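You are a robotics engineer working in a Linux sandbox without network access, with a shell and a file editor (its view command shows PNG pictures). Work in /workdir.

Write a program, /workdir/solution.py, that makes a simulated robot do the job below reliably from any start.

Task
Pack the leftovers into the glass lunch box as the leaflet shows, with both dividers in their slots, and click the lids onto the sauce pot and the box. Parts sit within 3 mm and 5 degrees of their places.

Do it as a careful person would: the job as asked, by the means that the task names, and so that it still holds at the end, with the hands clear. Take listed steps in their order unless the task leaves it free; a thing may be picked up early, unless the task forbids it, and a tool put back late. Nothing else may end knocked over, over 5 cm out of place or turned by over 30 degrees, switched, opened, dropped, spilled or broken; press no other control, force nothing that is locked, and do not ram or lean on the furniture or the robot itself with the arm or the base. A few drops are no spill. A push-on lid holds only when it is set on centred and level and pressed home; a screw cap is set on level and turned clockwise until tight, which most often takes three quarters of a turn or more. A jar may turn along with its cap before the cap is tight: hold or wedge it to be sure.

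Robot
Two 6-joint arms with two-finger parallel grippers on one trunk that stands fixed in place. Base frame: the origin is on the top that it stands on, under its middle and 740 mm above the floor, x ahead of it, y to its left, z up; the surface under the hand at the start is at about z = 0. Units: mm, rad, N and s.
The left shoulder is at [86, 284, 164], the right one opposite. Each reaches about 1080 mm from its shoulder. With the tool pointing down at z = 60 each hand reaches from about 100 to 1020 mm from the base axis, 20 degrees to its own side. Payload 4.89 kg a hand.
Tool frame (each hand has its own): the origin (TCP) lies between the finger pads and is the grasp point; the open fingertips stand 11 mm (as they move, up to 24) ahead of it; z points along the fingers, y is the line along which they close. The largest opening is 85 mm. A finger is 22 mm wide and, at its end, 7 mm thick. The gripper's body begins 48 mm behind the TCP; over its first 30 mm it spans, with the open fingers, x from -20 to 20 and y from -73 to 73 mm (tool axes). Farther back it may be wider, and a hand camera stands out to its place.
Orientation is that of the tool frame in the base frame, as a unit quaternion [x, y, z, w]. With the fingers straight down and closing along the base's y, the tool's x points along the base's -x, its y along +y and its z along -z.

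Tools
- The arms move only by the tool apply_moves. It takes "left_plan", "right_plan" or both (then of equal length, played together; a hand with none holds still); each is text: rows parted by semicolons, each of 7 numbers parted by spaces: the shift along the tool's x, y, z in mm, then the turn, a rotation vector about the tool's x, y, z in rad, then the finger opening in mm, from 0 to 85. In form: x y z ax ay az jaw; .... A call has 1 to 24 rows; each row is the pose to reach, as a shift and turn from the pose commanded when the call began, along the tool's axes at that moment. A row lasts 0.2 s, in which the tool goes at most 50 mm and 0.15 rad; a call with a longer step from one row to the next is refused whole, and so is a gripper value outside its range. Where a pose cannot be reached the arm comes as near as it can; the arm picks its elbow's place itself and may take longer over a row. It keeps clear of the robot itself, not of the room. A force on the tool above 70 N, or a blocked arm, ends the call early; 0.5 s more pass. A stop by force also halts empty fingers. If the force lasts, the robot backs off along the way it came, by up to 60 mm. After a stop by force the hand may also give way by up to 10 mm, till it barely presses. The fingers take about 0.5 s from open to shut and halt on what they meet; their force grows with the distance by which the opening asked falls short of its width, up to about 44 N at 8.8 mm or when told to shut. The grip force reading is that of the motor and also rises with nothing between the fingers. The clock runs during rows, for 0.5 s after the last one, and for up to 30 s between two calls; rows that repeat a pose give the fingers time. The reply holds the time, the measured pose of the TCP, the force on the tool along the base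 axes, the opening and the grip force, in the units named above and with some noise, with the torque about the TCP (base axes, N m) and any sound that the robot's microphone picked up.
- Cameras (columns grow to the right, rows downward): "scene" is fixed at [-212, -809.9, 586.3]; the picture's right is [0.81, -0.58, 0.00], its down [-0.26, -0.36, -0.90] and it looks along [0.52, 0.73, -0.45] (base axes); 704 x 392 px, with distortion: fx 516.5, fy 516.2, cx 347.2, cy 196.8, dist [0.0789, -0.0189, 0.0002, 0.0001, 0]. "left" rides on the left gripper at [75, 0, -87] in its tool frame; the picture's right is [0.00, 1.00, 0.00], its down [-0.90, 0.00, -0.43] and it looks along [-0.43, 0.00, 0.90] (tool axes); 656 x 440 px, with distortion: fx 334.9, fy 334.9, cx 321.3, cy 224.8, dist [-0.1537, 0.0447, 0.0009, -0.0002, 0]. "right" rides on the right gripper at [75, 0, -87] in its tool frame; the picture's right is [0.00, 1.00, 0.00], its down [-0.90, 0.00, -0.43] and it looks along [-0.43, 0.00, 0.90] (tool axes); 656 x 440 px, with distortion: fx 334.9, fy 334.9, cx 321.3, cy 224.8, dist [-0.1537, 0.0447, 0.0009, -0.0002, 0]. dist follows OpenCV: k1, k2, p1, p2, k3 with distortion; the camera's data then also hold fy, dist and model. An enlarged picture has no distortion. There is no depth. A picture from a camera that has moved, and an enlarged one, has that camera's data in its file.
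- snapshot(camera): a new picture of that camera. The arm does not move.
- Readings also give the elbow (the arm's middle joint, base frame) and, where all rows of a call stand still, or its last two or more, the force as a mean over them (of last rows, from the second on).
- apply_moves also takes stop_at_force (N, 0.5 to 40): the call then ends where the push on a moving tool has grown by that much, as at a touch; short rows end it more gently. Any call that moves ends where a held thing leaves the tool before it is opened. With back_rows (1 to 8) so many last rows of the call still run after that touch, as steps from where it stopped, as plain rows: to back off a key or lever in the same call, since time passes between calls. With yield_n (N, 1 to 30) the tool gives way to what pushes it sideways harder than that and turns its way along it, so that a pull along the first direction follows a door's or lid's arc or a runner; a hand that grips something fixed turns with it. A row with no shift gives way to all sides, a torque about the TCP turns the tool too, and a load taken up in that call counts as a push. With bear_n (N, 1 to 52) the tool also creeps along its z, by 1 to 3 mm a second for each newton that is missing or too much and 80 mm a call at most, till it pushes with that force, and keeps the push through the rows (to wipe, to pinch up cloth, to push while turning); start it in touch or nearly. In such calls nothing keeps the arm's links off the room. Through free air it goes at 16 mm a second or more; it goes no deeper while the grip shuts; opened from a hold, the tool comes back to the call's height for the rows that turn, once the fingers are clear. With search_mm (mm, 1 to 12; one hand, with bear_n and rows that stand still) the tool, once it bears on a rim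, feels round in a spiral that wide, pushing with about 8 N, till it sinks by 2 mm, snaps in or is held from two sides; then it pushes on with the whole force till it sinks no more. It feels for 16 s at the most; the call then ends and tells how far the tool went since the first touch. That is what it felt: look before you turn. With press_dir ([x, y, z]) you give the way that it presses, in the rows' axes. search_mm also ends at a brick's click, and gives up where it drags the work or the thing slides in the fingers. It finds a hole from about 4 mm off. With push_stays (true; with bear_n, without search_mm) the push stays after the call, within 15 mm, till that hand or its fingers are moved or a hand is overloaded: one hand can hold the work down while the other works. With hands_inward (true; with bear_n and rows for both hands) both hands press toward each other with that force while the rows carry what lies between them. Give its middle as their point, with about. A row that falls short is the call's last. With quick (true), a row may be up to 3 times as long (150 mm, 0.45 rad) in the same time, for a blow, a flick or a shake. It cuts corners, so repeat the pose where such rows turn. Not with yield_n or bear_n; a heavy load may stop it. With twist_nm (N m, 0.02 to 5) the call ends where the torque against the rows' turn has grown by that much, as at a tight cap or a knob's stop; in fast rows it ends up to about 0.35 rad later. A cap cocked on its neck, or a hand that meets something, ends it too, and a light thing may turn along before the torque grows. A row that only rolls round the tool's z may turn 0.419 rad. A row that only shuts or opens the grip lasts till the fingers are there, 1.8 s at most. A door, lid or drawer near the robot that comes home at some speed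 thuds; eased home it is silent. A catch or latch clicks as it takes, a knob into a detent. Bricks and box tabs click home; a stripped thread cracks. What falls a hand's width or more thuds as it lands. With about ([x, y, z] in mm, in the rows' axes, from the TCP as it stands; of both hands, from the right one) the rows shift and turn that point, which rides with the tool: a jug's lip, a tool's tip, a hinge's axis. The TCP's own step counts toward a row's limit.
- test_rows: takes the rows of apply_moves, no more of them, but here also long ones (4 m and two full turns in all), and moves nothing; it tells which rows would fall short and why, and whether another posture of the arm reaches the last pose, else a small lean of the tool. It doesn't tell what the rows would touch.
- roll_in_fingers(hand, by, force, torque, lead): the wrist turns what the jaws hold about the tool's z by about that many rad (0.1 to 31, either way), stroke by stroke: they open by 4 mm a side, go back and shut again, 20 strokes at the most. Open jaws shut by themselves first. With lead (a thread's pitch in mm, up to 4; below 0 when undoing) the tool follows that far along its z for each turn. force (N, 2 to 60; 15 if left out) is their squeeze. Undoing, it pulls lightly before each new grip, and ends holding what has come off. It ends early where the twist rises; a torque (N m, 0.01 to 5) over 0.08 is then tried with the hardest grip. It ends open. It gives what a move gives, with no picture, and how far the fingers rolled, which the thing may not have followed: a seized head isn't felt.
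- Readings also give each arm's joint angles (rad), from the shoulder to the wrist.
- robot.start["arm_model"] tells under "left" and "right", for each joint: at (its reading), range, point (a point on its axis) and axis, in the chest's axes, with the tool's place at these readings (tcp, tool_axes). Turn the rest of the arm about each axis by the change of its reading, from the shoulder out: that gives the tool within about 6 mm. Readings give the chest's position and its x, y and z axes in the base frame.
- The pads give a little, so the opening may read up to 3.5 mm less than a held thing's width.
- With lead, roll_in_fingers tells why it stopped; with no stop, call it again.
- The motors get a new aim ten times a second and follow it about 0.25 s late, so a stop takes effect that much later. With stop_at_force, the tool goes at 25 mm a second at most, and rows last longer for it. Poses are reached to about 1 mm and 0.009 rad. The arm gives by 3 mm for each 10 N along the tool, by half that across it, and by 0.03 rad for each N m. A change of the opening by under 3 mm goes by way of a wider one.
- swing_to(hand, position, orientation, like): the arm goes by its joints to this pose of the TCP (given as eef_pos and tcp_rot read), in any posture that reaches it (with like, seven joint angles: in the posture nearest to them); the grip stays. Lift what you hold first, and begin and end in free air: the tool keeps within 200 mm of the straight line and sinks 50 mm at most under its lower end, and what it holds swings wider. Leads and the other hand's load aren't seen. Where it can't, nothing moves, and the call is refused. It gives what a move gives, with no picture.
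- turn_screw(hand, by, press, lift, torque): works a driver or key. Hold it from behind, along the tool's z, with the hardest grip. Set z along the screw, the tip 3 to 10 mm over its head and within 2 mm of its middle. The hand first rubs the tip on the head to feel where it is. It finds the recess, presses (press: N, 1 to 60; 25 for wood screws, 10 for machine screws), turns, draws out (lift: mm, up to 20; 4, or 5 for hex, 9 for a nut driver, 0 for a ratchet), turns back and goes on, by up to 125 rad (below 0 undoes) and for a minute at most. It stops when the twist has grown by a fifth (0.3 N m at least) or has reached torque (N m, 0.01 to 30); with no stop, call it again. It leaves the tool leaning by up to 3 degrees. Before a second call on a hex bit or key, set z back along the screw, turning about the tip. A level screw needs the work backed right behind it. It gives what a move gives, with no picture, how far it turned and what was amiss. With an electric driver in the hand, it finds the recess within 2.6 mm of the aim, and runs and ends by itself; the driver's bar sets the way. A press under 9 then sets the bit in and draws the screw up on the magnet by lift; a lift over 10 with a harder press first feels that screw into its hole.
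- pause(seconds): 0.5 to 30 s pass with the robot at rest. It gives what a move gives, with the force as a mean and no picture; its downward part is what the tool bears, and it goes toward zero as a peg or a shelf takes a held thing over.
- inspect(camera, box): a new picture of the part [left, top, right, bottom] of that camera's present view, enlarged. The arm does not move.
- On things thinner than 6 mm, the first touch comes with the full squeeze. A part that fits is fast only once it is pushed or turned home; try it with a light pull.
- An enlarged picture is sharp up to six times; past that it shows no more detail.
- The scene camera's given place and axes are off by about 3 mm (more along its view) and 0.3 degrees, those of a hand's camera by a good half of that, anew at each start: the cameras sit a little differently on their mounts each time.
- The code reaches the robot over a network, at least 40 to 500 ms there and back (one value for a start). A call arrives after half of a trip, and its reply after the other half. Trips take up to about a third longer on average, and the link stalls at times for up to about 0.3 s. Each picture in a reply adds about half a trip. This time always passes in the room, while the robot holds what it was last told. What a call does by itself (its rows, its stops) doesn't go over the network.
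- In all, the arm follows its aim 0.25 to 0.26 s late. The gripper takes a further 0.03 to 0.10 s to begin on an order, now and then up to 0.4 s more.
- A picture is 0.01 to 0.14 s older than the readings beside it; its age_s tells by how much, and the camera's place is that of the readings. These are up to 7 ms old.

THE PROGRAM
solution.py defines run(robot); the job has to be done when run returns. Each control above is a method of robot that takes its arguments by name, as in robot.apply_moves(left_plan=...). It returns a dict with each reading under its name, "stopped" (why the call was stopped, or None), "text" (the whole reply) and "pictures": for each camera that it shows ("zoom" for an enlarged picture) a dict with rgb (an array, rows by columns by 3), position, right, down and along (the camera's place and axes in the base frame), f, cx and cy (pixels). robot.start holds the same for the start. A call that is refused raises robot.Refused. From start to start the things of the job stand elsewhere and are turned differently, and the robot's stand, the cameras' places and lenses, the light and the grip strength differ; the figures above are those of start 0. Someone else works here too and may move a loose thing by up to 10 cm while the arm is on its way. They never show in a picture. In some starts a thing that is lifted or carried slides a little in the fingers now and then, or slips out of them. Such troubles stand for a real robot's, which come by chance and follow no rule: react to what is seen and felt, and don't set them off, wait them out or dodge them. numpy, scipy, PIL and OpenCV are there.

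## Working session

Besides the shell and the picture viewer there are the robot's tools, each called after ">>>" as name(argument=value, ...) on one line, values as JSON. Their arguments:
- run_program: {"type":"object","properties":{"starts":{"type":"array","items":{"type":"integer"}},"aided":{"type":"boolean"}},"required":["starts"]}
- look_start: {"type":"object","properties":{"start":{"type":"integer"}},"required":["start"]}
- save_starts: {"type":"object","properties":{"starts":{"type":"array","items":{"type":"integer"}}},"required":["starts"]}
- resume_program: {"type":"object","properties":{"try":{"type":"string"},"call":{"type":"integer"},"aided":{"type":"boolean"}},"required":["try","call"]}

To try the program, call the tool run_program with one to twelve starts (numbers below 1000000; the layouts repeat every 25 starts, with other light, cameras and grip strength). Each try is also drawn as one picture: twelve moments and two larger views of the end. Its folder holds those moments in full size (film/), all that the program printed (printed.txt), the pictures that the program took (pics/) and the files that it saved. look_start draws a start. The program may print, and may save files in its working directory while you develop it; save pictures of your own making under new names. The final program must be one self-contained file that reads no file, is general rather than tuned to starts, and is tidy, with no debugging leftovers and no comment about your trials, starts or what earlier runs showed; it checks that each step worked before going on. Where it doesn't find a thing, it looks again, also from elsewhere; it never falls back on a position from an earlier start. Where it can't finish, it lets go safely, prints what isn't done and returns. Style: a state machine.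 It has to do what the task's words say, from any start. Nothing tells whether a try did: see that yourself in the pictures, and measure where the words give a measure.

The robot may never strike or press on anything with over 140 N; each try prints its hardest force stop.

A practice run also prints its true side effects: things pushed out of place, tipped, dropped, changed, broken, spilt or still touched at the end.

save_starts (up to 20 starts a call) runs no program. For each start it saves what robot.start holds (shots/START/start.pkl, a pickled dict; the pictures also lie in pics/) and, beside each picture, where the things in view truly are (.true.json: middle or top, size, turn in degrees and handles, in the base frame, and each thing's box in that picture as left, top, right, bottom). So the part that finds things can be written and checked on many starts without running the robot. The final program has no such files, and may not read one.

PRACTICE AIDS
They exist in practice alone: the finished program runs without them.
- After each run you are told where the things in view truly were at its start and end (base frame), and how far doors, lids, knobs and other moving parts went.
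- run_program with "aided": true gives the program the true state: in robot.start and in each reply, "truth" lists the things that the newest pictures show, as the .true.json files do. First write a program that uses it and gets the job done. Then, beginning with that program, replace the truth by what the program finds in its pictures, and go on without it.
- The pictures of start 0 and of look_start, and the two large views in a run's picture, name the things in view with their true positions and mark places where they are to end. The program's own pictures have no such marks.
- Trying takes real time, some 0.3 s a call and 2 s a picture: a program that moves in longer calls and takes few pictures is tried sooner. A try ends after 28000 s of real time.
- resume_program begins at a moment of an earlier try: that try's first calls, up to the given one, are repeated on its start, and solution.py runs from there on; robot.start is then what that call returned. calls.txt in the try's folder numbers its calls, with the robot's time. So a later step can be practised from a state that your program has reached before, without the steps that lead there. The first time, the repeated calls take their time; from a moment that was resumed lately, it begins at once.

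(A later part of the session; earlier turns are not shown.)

```bash
cd /workdir; cat src/4_scene.py
```

```text
# ---------------------------------------------------------------------------------------------- the table and the plan

BAY, SLOT, BALL_PITCH, BALL_LANDING = 62.5, 31, 38.5, 25
CARRY_HEIGHT, HOVER = BOX_RIM + 12, 100
PUSH_REACH, PUSH_HEIGHT, ASTRIDE, BALL_TO_WALL = 27.4, 16.5, 26, (29.5, 21.5)
AGREEMENT = 0.6


class Part(Thing):
    """A thing to be packed. place is where the leaflet wants it and seat where it was last seen, in the box's frame."""

    def __init__(self, kind, x, y=0, bottom=BOX_FLOOR):
        super().__init__(kind)
        self.place, self.seat = shift(x, y, bottom + kind.rest - BOX.rest), None
        self.packed = self.clicked = False
        self.corrections = self.regrips = 0

    def nearest_place(self):
        """The nearest of the poses that count as its place."""
        if self.kind.is_round:
            return frame(self.place[:3, 3], level(self.seat, 0)[:3, :3])
        return max(self.place @ self.kind.twins, key=lambda twin: np.sum(twin[:3, :3] * self.seat[:3, :3]))

    def error(self):
        """How far, and at what angle, it sits from its place."""
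        return length(untwist(inverse(self.seat) @ self.nearest_place()).reshape(2, 3))


class Scene:
    """What is known about the things on the table."""

    def __init__(self):
        self.leaflet, self.plate, self.block, self.box = (Thing(kind) for kind in (LEAFLET, PLATE, BLOCK, BOX))
        self.dividers = [Part(DIVIDER, x) for x in (-SLOT, SLOT)]
        self.meatballs = [Part(MEATBALL, -BAY, y) for y in (-BALL_PITCH, BALL_PITCH, 0)]
        self.cornbread, self.pot = Part(CORNBREAD, 0), Part(POT, BAY)
        self.pot_lid, self.box_lid = Part(POT_LID, BAY, bottom=34.5), Part(BOX_LID, 0, bottom=49)
        self.parts = [*self.dividers, *self.meatballs, self.cornbread, self.pot, self.pot_lid, self.box_lid]
        self.things = [self.leaflet, self.plate, self.block, self.box, *self.parts]
        self.walls = {}

    def solids(self, *without):
        return [solid for thing in self.things if thing not in without for solid in thing.solids()]

    def obstacles(self, *without):
        return self.solids(*without) + STAND + list(self.walls.values())

    @staticmethod
    def stands_on(thing, pose):
        return thing.pose is not None and thing.solids()[0].distance(np.array([*pose[:2, 3], 2])) < 0

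    def support(self, pose):
        """The height of the surface under a pose."""
        for thing, height in ((self.box, BOX_FLOOR), (self.plate, PLATE_WELL), (self.block, BOX_FLOOR)):
            if self.stands_on(thing, pose):
                return height
        return 0

    def put(self, thing, pose):
        thing.pose = pose
        if thing is self.box:
            for part in self.parts:
                if part.seat is not None:
                    part.pose = pose @ part.seat

    def track(self, thing, views, doubt=(5, 5, 0, 0, 0, 0.1), reach=10):
        """Updates a thing's pose if the views show it about where it was. Returns whether, or None if it is hidden."""
        doubt = np.multiply(doubt, (1, 1, 1, 1, 1, not thing.kind.is_round or abs(thing.pose[2, 2]) < 0.9))
        pose, agreement = refine(thing.kind, thing.pose, views, doubt, self.solids(thing), reach=reach)
        log_fit('track', thing.kind, pose, agreement)  #D
        if agreement is None:
            return None
        if agreement > AGREEMENT:
            self.put(thing, pose)
        return bool(agreement > AGREEMENT)

    def survey(self, views):
        """Finds everything anew, big things first, since their pixels might pass for smaller ones."""
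        for view in views:
            view.unclaimed = view.clear.copy()
        for part in self.parts:
            if not part.packed:
                part.pose = part.seat = None
        for thing in [self.leaflet, self.box_lid, self.box, *(part for part in self.parts if part.packed),
                      *self.dividers, self.cornbread, self.block, self.pot_lid, self.pot, *self.meatballs]:
            if thing is self.dividers[0] and not any(divider.packed or divider.fallen for divider in self.dividers):
                self.find_full_block(views)
            elif thing.pose is None or thing not in self.parts:
                self.locate(thing, views)
            if thing.pose is not None and thing is not self.box:
                for view in views:
                    view.claim(thing)
        plate = find_plate(views)
        self.plate.pose = self.plate.pose if plate is None else plate
        for name, facing, extent in (("left", 90 * DEG, (-650, -150)), ("far", 0, (-500, 500))):
            wall = find_wall(views, facing, extent)
            if wall:
                self.walls[name] = wall
        for part in self.parts:
            if part.pose is not None and not part.packed and not part.fallen:
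                part.pose = level(part.pose, self.support(part.pose) + part.kind.rest)
                self.track(part, views, reach=6)
                self.note_seat(part)
        for t in self.things: t.pose is not None and log_fit('survey', t.kind, t.pose)  #D

    def locate(self, thing, views):
        """Searches the views for a thing, near its last pose if it has one."""
        near = () if thing.pose is None else (thing.pose, 140)
        for pose in Search(thing.kind, views, *near).best(thing.fallen)[:1]:
            if thing is self.box:
                pose = refine(BOX, self.way_round(pose), views, (5, 5, 0, 0, 0, 0.1), self.solids(thing))[0]
            if not near or apart(pose, thing.pose) > 6:
                self.put(thing, pose)

    def way_round(self, box_pose):
        """The box's ends are alike. The meatballs get the left one unless it is cramped, and then keep it."""
        twins = box_pose @ BOX.twins
        if self.box.pose is not None:
            return twins[np.argmax(twins[:, :3, 0] @ self.box.pose[:3, 0])]
        ends = mapped(twins, [(-160, 0, 70)])
        return twins[np.argmax(room(ends, 0, STAND + self.leaflet.solids()) + ends[:, 0, 1] / 50)]

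    def note_seat(self, part):
        """Notes whether the part stands in the box as it will in the end, be it at another place."""
        seat = inverse(self.box.pose) @ part.pose
        upright = tilt(seat) < 5 * DEG and abs(seat[2, 3] - part.place[2, 3]) < 3
        part.seat = seat if upright and self.stands_on(self.box, part.pose) else None

    def examine(self, part, views, spot, reach):
        """Finds how a fallen part lies, from views all round a spot. Returns whether they show it."""
        kind, part.pose = part.kind, None
        for thing, view in itertools.product(self.things, views):
            if thing.pose is not None and thing not in (self.box, self.plate):
                view.claim(thing)
        doubt = (4, 4, 4, *np.multiply(0.1 * (kind is not MEATBALL), (1, 1, not kind.is_round)))
        guesses = Search(kind, views, spot, reach).best(True)[:4]
        fits = [refine(kind, frame(pose[:3, 3]) if kind is MEATBALL else pose, views, doubt, self.solids(),
                       pose[:3, :3], 7) for pose in guesses]
        for f in fits: log_fit('study', kind, *f)  #D
        pose, agreement = max(fits, key=lambda fit: fit[1] or 0, default=(None, None))
        if not agreement or agreement < AGREEMENT:
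            return False
        if is_flipped(pose, views) if kind is POT_LID else pose[2, 2] < 0 and kind is not POT:
            pose = pose @ shift(z=kind.hulls[0][:, 2].min() + kind.hulls[0][:, 2].max()) @ HALF_TURNS[1]
        part.pose = self.settled(kind, pose)
        self.note_seat(part)
        return True

    def settled(self, kind, pose):
        """The pose made level and set on the surface below it, if it is nearly so."""
        axis = max([*pose[:3, :3].T, *-pose[:3, :3].T], key=lambda axis: axis[2])
        levelled = displaced(pose, np.array([0, 0, 0, *np.cross(axis, UP)]))
        height = kind.underside(levelled) - self.support(pose)
        return raised(levelled, -height) if kind.radius * length(axis[:2]) < 2 and abs(height) < 2.5 else pose

    def find_full_block(self, views):
        for pose in Search(FULL_BLOCK, views).best()[:1]:
            self.block.pose = pose
            for divider, x in zip(self.dividers, (RACK_SLOT, -RACK_SLOT)):
                divider.pose = level(pose @ shift(x), BOX_FLOOR + DIVIDER.rest)


Hold = collections.namedtuple("Hold", "tool width opening cost")
Grasp = collections.namedtuple("Grasp", "arm twin hold cost")
Push = collections.namedtuple("Push", "opening entry start end clear")


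def holds(part):
    """The ways to hold a part, cheapest first; tool is the tool's pose in the part's frame."""
    kind, found = part.kind, []

    def add(point, yaw, width, depth, pitches=(0,), cost=0, stance=np.eye(4), edge=0):
        for pitch, (spare, extra) in itertools.product(pitches, ((16, 0), (6, 30))):
            reach = shift(edge * np.sign(pitch), 0, depth - fingertip(width))
            tool = stance @ frame(point) @ pointing_down(yaw * DEG, pitch * DEG) @ reach
            found.append(Hold(tool, width, min(width + spare, 85), cost + extra + 1.5 * abs(pitch)))

    leans, steep = (0, 15, -15, 30, -30, 45, -45), (60, -60, 75, -75, 90, -90)
    tipped = bool(tilt(part.pose) > 30 * DEG)
    if kind is DIVIDER:
        for along in (0, 25, -25):
            add((0, along, 12.5), 90, 4, 14, cost=abs(along))
            add((0, along, 12.5), 90, 4, 8, leans[:5], 15 + abs(along))
        slope = 90 * DEG - tilt(part.pose)
        for along, pitch, side in itertools.product((44, -44, 28, -28), (0, 25, -25), (1, -1)):
            if abs(slope) < 45 * DEG:
                low = 11 * abs(np.sin(pitch * DEG)) - 1.3 - 24.5 * abs(np.sin(slope))
                add((0, along, low), 90, round(49 * np.cos(slope) + 4 * abs(np.sin(slope))), 0, [pitch],
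                    100 - abs(along), turn("y", 90 * DEG + side * slope))
    elif kind is MEATBALL:
        add((0, 0, 0), 0, 33, 6.5 if part.place[1, 3] else 3, leans)
        for aside in (4.5, -4.5):
            add((aside, 0, 0), 0, 33, 4.5, leans[:3], 35)
        add((0, 0, 0), 0, 33, 1, leans[:3], 200)
    elif kind is CORNBREAD:
        add((0, 0, 8), 0, 76, 6, leans)
        add((0, 0, 4), 90, 40, 8, leans, cost=20)
        if tipped:
            add((0, 0, 0), 0, 76, 8, steep)
            add((0, 0, 8), 90, 34, 6, cost=50, stance=STANCES[1])
    elif kind is POT:
        add((0, 0, 8), 0, 43, 6.4, leans + steep * tipped)
    elif kind is POT_LID:
        add((0, 0, -3.2), 0, 50, 0)
        add((0, 0, 0), 0, 50, 0, leans[1:], edge=6)
        if tipped:
            add((0, 0, -3.2), 0, 50, 0, stance=HALF_TURNS[1])
            add((0, 0, 0), 0, 50, 0, leans[1:], stance=HALF_TURNS[1], edge=6)
            add((0, 0, 0), 0, 50, 9, steep)
            add((0, 0, 13), 90, 11, 0, cost=100, stance=STANCES[1])
    else:
        for along in (0, 18, -18):
            add((along, 0, 13.5), 0, 14, 9.5, leans[:5], 3 * abs(along))
    return sorted(found, key=lambda hold: hold.cost)


def hand_room(tools, opening, solids):
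    points = mapped(tools, hand_skin(opening, fine=True))
    return np.where(points[..., 2].min(1) > 0, room(points, 0, solids, 12.), -9)


def shortfall(value, ample, least):
    """A cost that grows from 0 to 1 as the value falls from ample to least, and is infinite below."""
    return np.where(value < least, np.inf, np.clip((ample - value) / (ample - least), 0, 1))


def approach_cost(arm, tools, opening, solids, way, least):
    """What it costs to bring the hand to each tool pose from the given offsets of it; infinite where it can't."""
    solids = solids + arm.other.solids(arm.other.post)
    stations = [tools] + [frame(tools[:, :3, 3] + offset, tools[:, :3, :3]) for offset in way]
    cost = 40 * shortfall(np.min([arm.arm_room(poses, solids) for poses in (stations[0], stations[-1])], 0), 45, 10)
    fine = np.isfinite(cost)
    if fine.any():
        cost[fine] += 40 * shortfall(np.min([hand_room(poses[fine], opening, solids) for poses in stations], 0),
                                     least + 7, least)
    return cost


def short_of_the_wall(place):
    """The fingers have no room to hold a meatball at an outer place, so it is set down short of it."""
    return shift(y=np.clip(place[1, 3], -BALL_LANDING, BALL_LANDING) - place[1, 3]) @ place


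def landing(scene, arm, part, grip, width):
    """Where in the box's frame to let go of a part held with that grip, and what that costs."""
    place, spins, drops, leans = short_of_the_wall(part.place), (0, 180), (0,), (0,)
    if part is scene.pot_lid:
        place = shift(*scene.pot.seat[:2, 3], place[2, 3])
    if part.kind is MEATBALL:
        drops = range(0, 11)
        if place[1, 3]:
            leans = np.sign(place[1, 3]) * np.array([0, 5, 9])
        else:
            spins = [half + way * angle for half in (0, 180) for way in (1, -1) for angle in range(44, 57, 2)]
    options = np.array(list(itertools.product(spins, drops, leans)))
    poses = np.stack([raised(place, drop) @ turn("x", lean * DEG) @ turn("z", spin * DEG)
                      for spin, drop, lean in options])
    tools = scene.box.pose @ poses @ inverse(grip)
    solids = scene.obstacles(part, *[scene.pot] * (part is scene.pot_lid))
    cost = approach_cost(arm, tools, width + 3, solids, np.outer((8, 20, 70), UP), -1)
    rolls = arm.posture(tools)[0][:, 5]
    cost += options[:, 1] ** 2 + 1.5 * np.abs(rolls - arm.roll(arm.tool)) * (arm.load is part)
    return poses[cost.argmin()], cost.min()


def can_stand(kind, grip):
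    """Whether a thing held with that grip can be stood upright on the table."""
    return kind is not DIVIDER and mapped(inverse(grip), hand_skin(50))[:, 2].min() > -kind.rest


def grasps(scene, arms, part, dice, with_landing=True):
    """The feasible ways to pick a part up, cheapest first. dice varies the order after a failure."""
    found, solids = [], scene.obstacles(part)
    for hold, arm in itertools.product(holds(part), arms):
        if len(found) >= 8 and hold.cost > found[7].cost:
            break
        tools = part.pose @ part.kind.twins @ hold.tool
        way = [-distance * tools[:, :3, 2] for distance in (12, 25, 50, HOVER)]
        cost = approach_cost(arm, tools, hold.opening, solids, way, -0.5 if part.fallen or part.seat is not None else 1)
        if np.isfinite(cost).any():
            cost[hand_room(tools, hold.width + 3, solids) < -1] = np.inf
            direct = landing(scene, arm, part, inverse(hold.tool), hold.width)[1] if with_landing else 0
            regrip = 160 if can_stand(part.kind, inverse(hold.tool)) else 300
            cost += hold.cost + min(direct, regrip) + length(part.pose[:3, 3] - arm.base) / 25
            cost += 3 * np.abs(arm.posture(tools)[0][:, 5] - arm.roll(arm.tool) / 2) + 6 * arm.watching
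            cost += dice(len(cost))
            found += [Grasp(arm, part.kind.twins[index], hold, cost[index])
                      for index in np.argsort(cost)[:3] if np.isfinite(cost[index])]
            found.sort(key=lambda grasp: grasp.cost)
    return found


def adjustment(scene, arm, part):
    """A hold, and the tool poses before and after it shifts a part within its bay to where it belongs, or None.

    Where the hand has no room to come down right over the part, the closing fingers do the shifting.
    """
    goal, twins = scene.box.pose @ short_of_the_wall(part.nearest_place()), part.kind.twins
    error = (part.pose - goal)[:3, 3]
    if part.kind in (DIVIDER, BOX_LID) or abs((part.place - part.seat)[0, 3]) > 15 or part.error()[1] > 20 * DEG:
        return None
    choices = [hold for hold in holds(part) if hold.cost <= 30 and tilt(hold.tool) > 179 * DEG]
    if part.kind is MEATBALL:
        goal = frame(goal[:3, 3], scene.box.pose[:3, :3])
        twins = turn("z", np.add.outer((0, 180), np.outer((1, -1), (5, 25, 36, 40, 43, 46, 49))).ravel() * DEG)
        choices = [Hold(pointing_down(0) @ shift(z=-fingertip(33) - high), 2 * np.sqrt(16.5 ** 2 - high ** 2), opening,
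                        high) for high in (0, 5, 8) for opening in (37, 40, 44)]
    solids, best = scene.obstacles(*[scene.pot] * part.clicked), (np.inf, None)
    for hold in choices:
        ends = goal @ twins @ hold.tool
        cost = approach_cost(arm, ends, round(hold.width) + 3, scene.obstacles(part, scene.pot), [20 * UP], 0)
        cost += hold.cost + 2 * np.abs(arm.posture(ends)[0][:, 5] - arm.roll(arm.tool))
        ends, cost = ends[np.isfinite(cost)], cost[np.isfinite(cost)]
        for shares in ((1, 1, 0), (1, 0, 0), (0.5, 0.5, 0), (0, 0, 0)) if len(ends) else ():
            errors = error @ ends[:, :3, :3]
            starts, left = ends @ frame(errors * shares), (1 - shares[0]) * np.abs(errors[:, 0])
            total = 3 * approach_cost(arm, raised(starts, 3), hold.opening, solids, [20 * UP, 50 * UP], 0.5)
            total += cost + np.where(left < 6, 8 * left ** 2, np.inf)
            if total.min() < best[0]:
                best = total.min(), (hold, starts[total.argmin()], ends[total.argmin()])
    return best[1]


def push(scene, arm, part):
    """The next push that brings a meatball within its bay nearer to its place, or None."""
    across, along = (part.place - part.seat)[:2, 3] * (1, np.sign(part.place[1, 3]))
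    if part.kind is not MEATBALL or abs(across) > 15:
        return None
    if max(abs(across), -along) > 1.7 + max(along, 0) / 6:
        off_wall = push_off_wall(scene, arm, part, int(-along > abs(across)))
        if off_wall or abs(across) > 3 and adjustment(scene, arm, part):
            return off_wall
    return outward_push(scene, arm, part) if along > 0.8 else None


def best_push(scene, arm, part, opening, along, spots, least):
    """The push along a direction through four spots in the box's frame, with the hand the handier way round."""
    tools = scene.box.pose @ frame(spots)[:, None] @ pointing_down(heading(along) + np.array([90, -90]) * DEG)
    cost = sum(approach_cost(arm, each, opening, scene.obstacles(part), [55 * UP], least) for each in tools[::2])
    cost += 5 * np.abs(arm.posture(tools[0])[0][:, 5] - arm.roll(arm.tool))
    return Push(opening, *tools[:, cost.argmin()]) if np.isfinite(cost.min()) else None


def outward_push(scene, arm, part):
    """A push with the shut fingers' back. A long one stops short, which leaves the next some way on which to steer."""
    way, outward = (part.place - part.seat)[:3, 3], np.sign(part.place[1, 3])
    short = 5 if outward * way[1] > 8.5 else 0
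    for limit in np.arange(28, -1, -4) * DEG:
        slant = np.clip(np.arctan2(way[0], outward * way[1] - short), -limit, limit)
        along = np.array([np.sin(slant), outward * np.cos(slant), 0])
        touch = (*part.seat[:2, 3], PUSH_HEIGHT + fingertip(0) - BOX.rest) - PUSH_REACH * along
        spots = touch + np.outer((-3, -3, way @ along - short, way @ along - short - 4.5), along)
        found = best_push(scene, arm, part, 0, along, spots, 1.5 * bool(limit))
        if found:
            return found
    return None


def push_off_wall(scene, arm, part, axis):
    """A push with one fingertip, the hand astride the wall. The nearer the wall, the higher it meets the meatball."""
    way = (part.place - part.seat)[:3, 3]
    along, distance = np.sign(way[axis]) * np.eye(3)[axis], abs(way[axis])
    aside, to_wall = np.clip(way[1 - axis], -4.5, 4.5) * np.eye(3)[1 - axis], BALL_TO_WALL[axis] - distance
    reach = np.clip(to_wall - 10, 10.2, 13.9)
    height = part.place[2, 3] + np.sqrt(16.5 ** 2 - reach ** 2) - 2 + fingertip(ASTRIDE)
    backs = (-min(to_wall - 9, reach + 3), -min(to_wall - 7.5, reach + 3), distance - reach, distance - reach - 2)
    spots = (*part.seat[:2, 3], height) + aside + np.outer(np.subtract(backs, ASTRIDE / 2 + 7), along)
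    return best_push(scene, arm, part, ASTRIDE, along, spots + np.outer((7, 0, 0, 2), UP), 0)


def free_spot(scene, arm):
    """A pose on a clear and handy part of the table in which the arm can stand its load, or None."""
    part, solids = arm.load, scene.obstacles(arm.load)
    if not can_stand(part.kind, arm.grip):
        return None
    spots = np.array(list(itertools.product(range(160, 560, 20), range(-420, 421, 20), [part.kind.rest])), float)
    poses = (frame(spots)[:, None] @ turn("z", np.arange(0, 360, 45) * DEG)).reshape(-1, 4, 4)
    outline, upright = np.concatenate([solid.skin(20) for solid in part.kind.solids]), holds(part)[0].tool
    cost = 60 * shortfall(room(mapped(poses, outline), 0, solids + arm.solids()[:3]), 45, 20)
    cost += apart(poses, part.pose) / 15
    poses, cost = poses[np.argsort(cost)[:1200]], np.sort(cost)[:1200]
    handy = [[each.arm_room(raised(poses @ upright, height), solids + each.other.solids(each.other.post))
              for height in (0, HOVER)] for each in (arm, arm.other)]
    cost += 60 * shortfall(np.min(handy, 1).max(0), 60, 35)
    poses, cost = poses[np.argsort(cost)[:300]], np.sort(cost)[:300]
    cost += approach_cost(arm, poses @ inverse(arm.grip), 85, solids, [CARRY_HEIGHT * UP], 3)
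    return poses[cost.argmin()] if np.isfinite(cost.min()) else None


def meetings(scene, giver):
    """The ways for the other hand to take a hand's load in the air, best first: the load's pose, and the grasp."""
    part, taker, found = giver.load, giver.other, []
    given = inverse(giver.grip)
    hand, solids = [solid.carried(given) for solid in hand_solids(min(giver.gap + 10, 85))], scene.obstacles(part)
    spots = frame(list(itertools.product((300, 370, 440), (-80, 0, 80), (150, 210))))
    spots = (spots[:, None] @ turn("z", np.arange(-60, 61, 15) * DEG)).reshape(-1, 4, 4)
    for hold in holds(part):
        tools = part.kind.twins @ hold.tool
        if hold.opening < min(hold.width + 16, 85) or tilt(hold.tool) < 130 * DEG:
            continue
        gaps = np.min([room(mapped(backed(tools, back), hand_skin(hold.opening)), 0, hand) for back in (0, 25, 50)], 0)
        costs = hold.cost + 100 * shortfall(gaps, 30, 8) - 100 * tools[:, :3, 2] @ given[:3, 2]
        for index in np.argsort(costs)[:min(4, np.isfinite(costs).sum())]:
            up = -unit(given[:3, 2] + tools[index, :3, 2])
            left = giver.side * unit(tools[index, :3, 2] - given[:3, 2])
            poses = spots @ frame(axes=[np.cross(left, up), left, up])
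            cost = costs[index] + poses[:, 2, 3] / 10
            for arm, each in ((giver, poses @ given), (taker, poses @ tools[index])):
                cost += 60 * shortfall(np.minimum(*(arm.free_room(backed(each, back), solids) for back in (0, HOVER))),
                                       50, 20)
                cost += 30 * np.abs(arm.posture(each)[0][:, 4] - np.pi / 2) ** 2
            found += [(poses[best], Grasp(taker, part.kind.twins[index], hold, cost[best]))
                      for best in np.argsort(cost)[:2] if np.isfinite(cost[best])]
    return sorted(found, key=lambda meeting: meeting[1].cost)


def viewpoints(arm, target, distance, solids, angle=12 * DEG):
    """Clear upright tool poses from which the camera sees the target at that angle from straight above."""
    sight = shift(*(distance * np.array([np.sin(angle), 0, -np.cos(angle)]) - CAMERA[:3, 3]))
    tools = frame(target[:3, 3]) @ pointing_down(heading(target[:3, 0]) + np.arange(0, 360, 15) * DEG) @ sight
    return tools[arm.free_room(tools, solids + arm.other.solids(arm.other.post)) > 20]


def watch_post(scene, arm):
    """Where an idle hand waits: out of the other's way, with the box in its camera's view."""
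    box = scene.box.pose[:3, 3]
    spots = np.array(list(itertools.product((340, 400, 460), arm.side * np.arange(240, 441, 20), [330])), float)
    tools = frame(spots) @ pointing_down(heading(box - spots), -10 * DEG)
    cost = 300 * shortfall(arm.free_room(tools, scene.obstacles()), 50, 15)
    return tools[np.argmin(cost + np.abs(arm.side * (spots[:, 1] - box[1]) - 370) + np.abs(spots[:, 0] - 400) / 3)]
```

```bash
cd /workdir; cat src/3_motion.py
```

```text
# ---------------------------------------------------------------------------------------------- moving

UPPER_ARM, FOREARM, WRIST, HAND = 425, 392, 100, 242
SHOULDER_INSET, ELBOW_INSET, HAND_INSET, FOOT_RADIUS = 138, 7, 134, 105
UP = np.array([0., 0, 1])
TABLE = Solid.spanning((-500, 1000), (-1000, 1000), (-200, 0))
STAND = [Solid.spanning((-54, 54), (-54, 54), (0, 90), 54), Solid.spanning((-118, 78), (-38, 38), (85, 108)),
         Solid.bar((0, 0, 100), (-200, 0, 920), 18, 18, 18)]


def raised(pose, height):
    return shift(z=height) @ pose


def backed(tool, distance):
    return tool @ shift(z=-distance)


def straight(start, end, step):
    """Poses from after start up to end, no more than a row apart."""
    change = untwist(inverse(start) @ end)
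    count = max(1, int(np.ceil(max(length(change[:3]) / step, length(change[3:]) / 0.13))))
    return start @ twist(np.outer(np.arange(1, count + 1) / count, change))


def distance_from_segment(points, start, end):
    way = (end - start)[:, None]
    offset = points - start[:, None]
    share = np.clip(np.sum(offset * way, -1) / np.sum(way * way, -1), 0, 1)
    return length(offset - share[..., None] * way)


def room(points, radii, solids, ample=60.):
    """For each of a stack of sphere sets, its least distance from the solids, counted up to what is ample."""
    least, radii = np.full(len(points), ample), np.broadcast_to(radii, points.shape[:2])
    margin = ample + radii.max()
    low, high = points.min((0, 1)), points.max((0, 1))
    for solid in solids:
        middle, reach = solid.pose[:3, 3], np.abs(solid.pose[:3, :3]) @ solid.half + margin
        if np.all(middle + reach > low) and np.all(middle - reach < high):
            near = np.logical_and.reduce([np.abs(points[..., k] - middle[k]) < reach[k] for k in range(3)])
            np.minimum.at(least, np.nonzero(near)[0], solid.distance(points[near]) - radii[near])
    return least


class Rig:
    """The robot, its two arms and its latest readings."""

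    def __init__(self, robot):
        self.robot, self.reading, self.sounds = robot, robot.start, ""
        self.arms = left, right = Arm(self, "left", 1), Arm(self, "right", -1)
        left.other, right.other = right, left

    def move(self, **order):
        self.reading = self.robot.apply_moves(**order)
        self.sounds += str(self.reading.get("heard", ""))
        log_move(self, order)  #D
        return self.reading["stopped"]


class Arm:
    """One arm with its hand and camera.

    load is the thing it holds, and grip that thing's pose in the tool frame; post is where it waits and watches.
    """

    def __init__(self, rig, name, side):
        self.rig, self.name, self.side, self.eye = rig, name, side, Eye()
        model = rig.reading["arm_model"][name]
        self.base = np.add(model["point"][0], rig.reading["chest position"])
        self.foot = Solid.bar(self.base * (1, 1, 0), self.base + 70 * UP, *[FOOT_RADIUS] * 3)
        self.limits = np.delete(model["range"], 2, axis=0)
        self.jaw = min(self.gap, 85)
        self.other = self.load = self.grip = self.width = self.post = None
        self.watching = False

    @property
    def tool(self):
        reading = self.rig.reading
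        return frame(reading[self.name + "_eef_pos"], Rotation.from_quat(reading[self.name + "_tcp_rot"]).as_matrix())

    @property
    def gap(self):
        return self.rig.reading[self.name + "_finger_gap"]

    @property
    def force(self):
        return np.array(self.rig.reading.get(self.name + "_mean force", self.rig.reading[self.name + "_force"]))

    def holding(self):
        """Whether the fingers stand on something as wide as they were meant to grip."""
        return max(self.jaw + 1, self.width - 5.5) < self.gap < self.width + 4

    # -- kinematics

    def wrist_axes(self, position, pointing):
        """The wrist's middle, the arm's outward and leftward directions, and the axis of the last joint but one."""
        hub = position - HAND * pointing
        reach = np.maximum(length((hub - self.base)[..., :2]), HAND_INSET)
        bearing = heading(hub - self.base) + self.side * np.arcsin(HAND_INSET / reach)
        outward = np.stack([np.cos(bearing), np.sin(bearing), 0 * bearing], -1)
        leftward = np.cross(UP, outward)
        return hub, outward, leftward, unit(np.cross(pointing, leftward))

    def posture(self, tools):
        """For a stack of tool poses: the joint angles, and the links as start, end and radius."""
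        pointing = tools[:, :3, 2]
        hub, outward, leftward, axis = self.wrist_axes(tools[:, :3, 3], pointing)
        wrist = hub - WRIST * axis
        ahead, above = np.sum((wrist - self.base) * outward, -1), wrist[:, 2] - self.base[2]
        stretch = (ahead ** 2 + above ** 2 - UPPER_ARM ** 2 - FOREARM ** 2) / (2 * UPPER_ARM * FOREARM)
        bend = np.arccos(np.clip(stretch, -1, 1))
        lean = np.arctan2(ahead, above) - np.arctan2(FOREARM * np.sin(bend), UPPER_ARM + FOREARM * np.cos(bend))
        droop = np.arctan2(-axis[:, 2], np.sum(axis * outward, -1))
        sway = np.arcsin(np.clip(np.sum(pointing * leftward, -1), -1, 1))
        roll = np.arctan2(-np.sum(tools[:, :3, 0] * np.cross(axis, pointing), -1), -np.sum(tools[:, :3, 0] * axis, -1))
        joints = np.column_stack([-self.side * heading(outward), lean, bend, lean + bend - droop,
                                  np.pi / 2 + self.side * sway, self.side * roll])
        inward = -self.side * leftward
        elbow = self.base + UPPER_ARM * (np.sin(lean)[:, None] * outward + np.cos(lean)[:, None] * UP)
        forearm_end = wrist - (HAND_INSET - ELBOW_INSET) * inward
        return joints, [(self.base + SHOULDER_INSET * inward, elbow + SHOULDER_INSET * inward, 56),
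                        (elbow + SHOULDER_INSET * inward, elbow + ELBOW_INSET * inward, 58),
                        (elbow + ELBOW_INSET * inward, forearm_end, 42),
                        (forearm_end - 20 * inward, wrist, 42), (wrist - 20 * axis, hub, 42),
                        (hub - 20 * pointing, hub + 100 * pointing, 42)]

    def roll(self, tool):
        return self.posture(tool[None])[0][0, 5]

    def solids(self, tool=None):
        """The arm from its foot to its fingers, as it stands or with the tool at the given pose."""
        tool, foot = self.tool if tool is None else tool, self.base * (1, 1, 0)
        links = [(start[0], end[0], radius) for start, end, radius in self.posture(tool[None])[1]]
        bars = [(foot, self.base * (1, 1, 0.25), 76), (foot, self.base + 70 * UP, 62),
                (self.base, self.base + 1.5 * (links[0][0] - self.base), 62)]
        bars += [(start - radius * unit(end - start), end + radius * unit(end - start), radius)
                 for start, end, radius in links]
        return ([Solid.bar(start, end, radius, radius, radius) for start, end, radius in bars]
                + [solid.carried(tool) for solid in hand_solids(self.gap)])

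    def arm_room(self, tools, solids):
        """For each tool pose, how far the links stay from the solids and the hand from the arm; -99 if out of reach."""
        joints, links = self.posture(tools)
        spheres = [(start + share * (end - start), radius) for start, end, radius in links
                   for share in np.linspace(0, 1, int(length(end - start)[0] / 40) + 2)]
        centres, radii = np.stack([centre for centre, _ in spheres], 1), np.array([radius for _, radius in spheres])
        least = np.minimum(room(centres, radii, solids), (centres[..., 2] - radii).min(1))
        hand = np.concatenate([mapped(tools, [(0, 0, -10), (0, 35, -65), (0, -35, -65), (72, 0, -100)]),
                               centres[:, -10:]], 1)
        base = np.broadcast_to(self.base, (len(tools), 3))
        for start, end, radius in [(base * (1, 1, 0), base, 70), (base, links[0][0], 72), links[0]]:
            least = np.minimum(least, distance_from_segment(hand, start, end).min(1) - radius - 42)
        bent = np.abs(joints[:, 4] - np.pi / 2) < 70 * DEG
        inside = np.all((joints > self.limits[:, 0] + 0.1) & (joints < self.limits[:, 1] - 0.1), axis=1)
        return np.where(inside & bent, least, -99)

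    def free_room(self, tools, solids):
        """Like arm_room, for the whole arm with its open hand and its load."""
        least = np.minimum(self.arm_room(tools, solids), room(mapped(tools, hand_skin(85)), 0, solids))
        if self.load:
            points = np.concatenate([solid.skin(25) for solid in self.load.kind.solids])
            least = np.minimum(least, room(mapped(tools @ self.grip, points), 0, [*solids, self.foot, TABLE]))
        return least

    def sweep(self, start, end, step):
        """Poses along the straight line from start to end that roll the wrist the way its range allows."""
        first, last = self.roll(start), self.roll(end)
        count = max(1, int(np.ceil(apart(start, end) / step)))
        while True:
            share = np.linspace(0, 1, count + 1)[:, None]
            position = start[:3, 3] + share * (end[:3, 3] - start[:3, 3])
            pointing = unit(start[:3, 2] + share * (end[:3, 2] - start[:3, 2]))
            axis, roll = self.wrist_axes(position, pointing)[3], self.side * (first + share * (last - first))
            front = -axis * np.cos(roll) - np.cross(axis, pointing) * np.sin(roll)
            poses = frame(position, np.stack([front, np.cross(pointing, front), pointing], -1))
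            widest = length(untwist(inverse(poses[:-1]) @ poses[1:])[:, 3:]).max()
            if widest < 0.135 or count > 200:
                return poses[1:]
            count = int(np.ceil(count * widest / 0.13))

    def route(self, goal, solids):
        """The corners of a clear way to the goal, or None."""
        start = self.tool
        at_start, at_goal = self.free_room(np.stack([start, goal]), solids) - 2

        def clear(poses, wanted):
            gone, left = (length((poses - end)[:, :2, 3]) for end in (start, goal))
            least = np.where((gone > 3) & (left > 3), np.minimum(max(at_start, -30) + gone / 3, 4), -np.inf)
            return np.all(self.free_room(poses, solids) >= np.maximum(min(wanted, at_start, at_goal), least))

        halfway = self.sweep(start, goal, 20)
        halfway = halfway[len(halfway) // 2]
        heights = [max(start[2, 3], goal[2, 3]) + extra for extra in (0, 70, 170)]
        detours = [[]] + [[frame((x, self.side * y, z), halfway[:3, :3])]
                          for z in (heights[0], 320, 200) for x, y in ((360, 230), (440, 330), (300, 60), (440, 120))]
        ways = [[goal]] + [[raised(start, height - start[2, 3]), *detour, raised(goal, height - goal[2, 3]), goal]
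                           for detour in detours for height in heights] + [[*detour, goal] for detour in detours[1:]]
        for wanted, way in itertools.product((10, 4), ways):
            if all(clear(self.sweep(a, b, 20), wanted) for a, b in zip([start, *way], way)):
                return way
        return None

    # -- orders

    def rows(self, poses, jaw):
        changes = untwist(inverse(self.tool) @ poses)
        for before, spin in zip(changes[:, 3:], changes[1:, 3:]):
            if length(spin - before) > np.pi:
                spin -= 2 * np.pi * unit(spin)
        return {self.name + "_plan": "; ".join(" ".join(f"{v:.4f}" for v in (*change, jaw)) for change in changes)}

    def can_reach(self, tools):
        """Whether the robot itself agrees that the tool can go through these poses."""
        way = self.sweep(self.tool, tools[0], 45)
        way = way[np.linspace(0, len(way) - 1, min(len(way), 10)).astype(int)]
        verdict = self.rig.robot.test_rows(**self.rows(np.concatenate([way, tools]), self.jaw))["text"]
        log('   test', verdict[:260])  #D
        short = re.search(r"would fall short: row ([\d, ]+)", verdict)
        return not short or max(map(int, re.findall(r"\d+", short.group(1)))) < len(way)

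    def send(self, poses, jaw=None, **options):
        """Moves the tool through the poses. Returns whether a touch ended the move."""
        self.jaw, self.watching = self.jaw if jaw is None else jaw, False
        for batch in np.array_split(poses, np.ceil(len(poses) / 21)):
            if apart(self.tool, batch[0]) > 49:
                raise Trouble(f"the {self.name} arm fell short")
            stopped = self.rig.move(**self.rows(batch, self.jaw), **options)
            if self.load:
                self.load.pose = self.tool @ self.grip
            if stopped and "as much as was asked" in stopped:
                return True
            if stopped:
                raise Trouble(stopped)
        return False

    def travel(self, goal, solids, jaw=None):
        """Goes to the goal through free air."""
        way = self.route(goal, solids + self.other.solids())
        if way is None:
            raise Trouble(f"the {self.name} arm has no clear way")
        poses = [self.sweep(a, b, 32 if self.load else 42) for a, b in zip([self.tool, *way], way)]
        self.send(np.concatenate([*poses, [goal]]), jaw)
        if apart(self.tool, goal) > 10:
            raise Trouble(f"the {self.name} arm fell short")

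    def slide(self, goal, step=20, jaw=None):
        self.send(np.concatenate([straight(self.tool, goal, step), [goal]]), jaw)

    def settle(self, goal, within=0.45):
        """Takes out what the last move left between the tool and the goal."""
        for _ in range(4):
            error = untwist(inverse(goal) @ self.tool)
            if length(error * (1, 1, 0.3, 40, 40, 50)) < within:
                return
            self.slide(goal)

    def feel(self, goal, step=5, force=4):
        """Goes straight toward the goal. Returns whether it touched something on the way."""
        return self.send(straight(self.tool, goal, step), stop_at_force=force)

    def set_jaw(self, jaw):
        self.send(np.stack([self.tool] * 3), jaw)

    def look(self, around=None):
        """A picture from the hand's camera, enlarged around the given points if there are any."""
        screens = [solid.carried(self.tool) for solid in finger_solids(self.gap)]
        screens += STAND + self.solids()[:4] + self.other.solids()
        if around is None:
            picture = self.rig.robot.snapshot(camera=self.name)["pictures"][self.name]
        else:
            lens = self.rig.robot.start["pictures"][self.name]
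            seen = mapped(inverse(self.tool @ CAMERA), around)
            pixels = (lens["cx"], lens["cy"]) + lens["f"] * seen[:, :2] / seen[:, 2:]
            size = np.array(lens["rgb"].shape[1::-1])
            half = size * np.clip((np.ptp(pixels, axis=0) / size).max() * 0.6, 0.14, 0.5)
            middle = np.clip((pixels.min(0) + pixels.max(0)) / 2, half, size - half)
            box = [int(edge) for edge in (*(middle - half), *(middle + half))]
            picture = self.rig.robot.inspect(camera=self.name, box=box)["pictures"]["zoom"]
        log_picture(self, picture, screens)  #D
        return View(picture, self.eye, screens)
```

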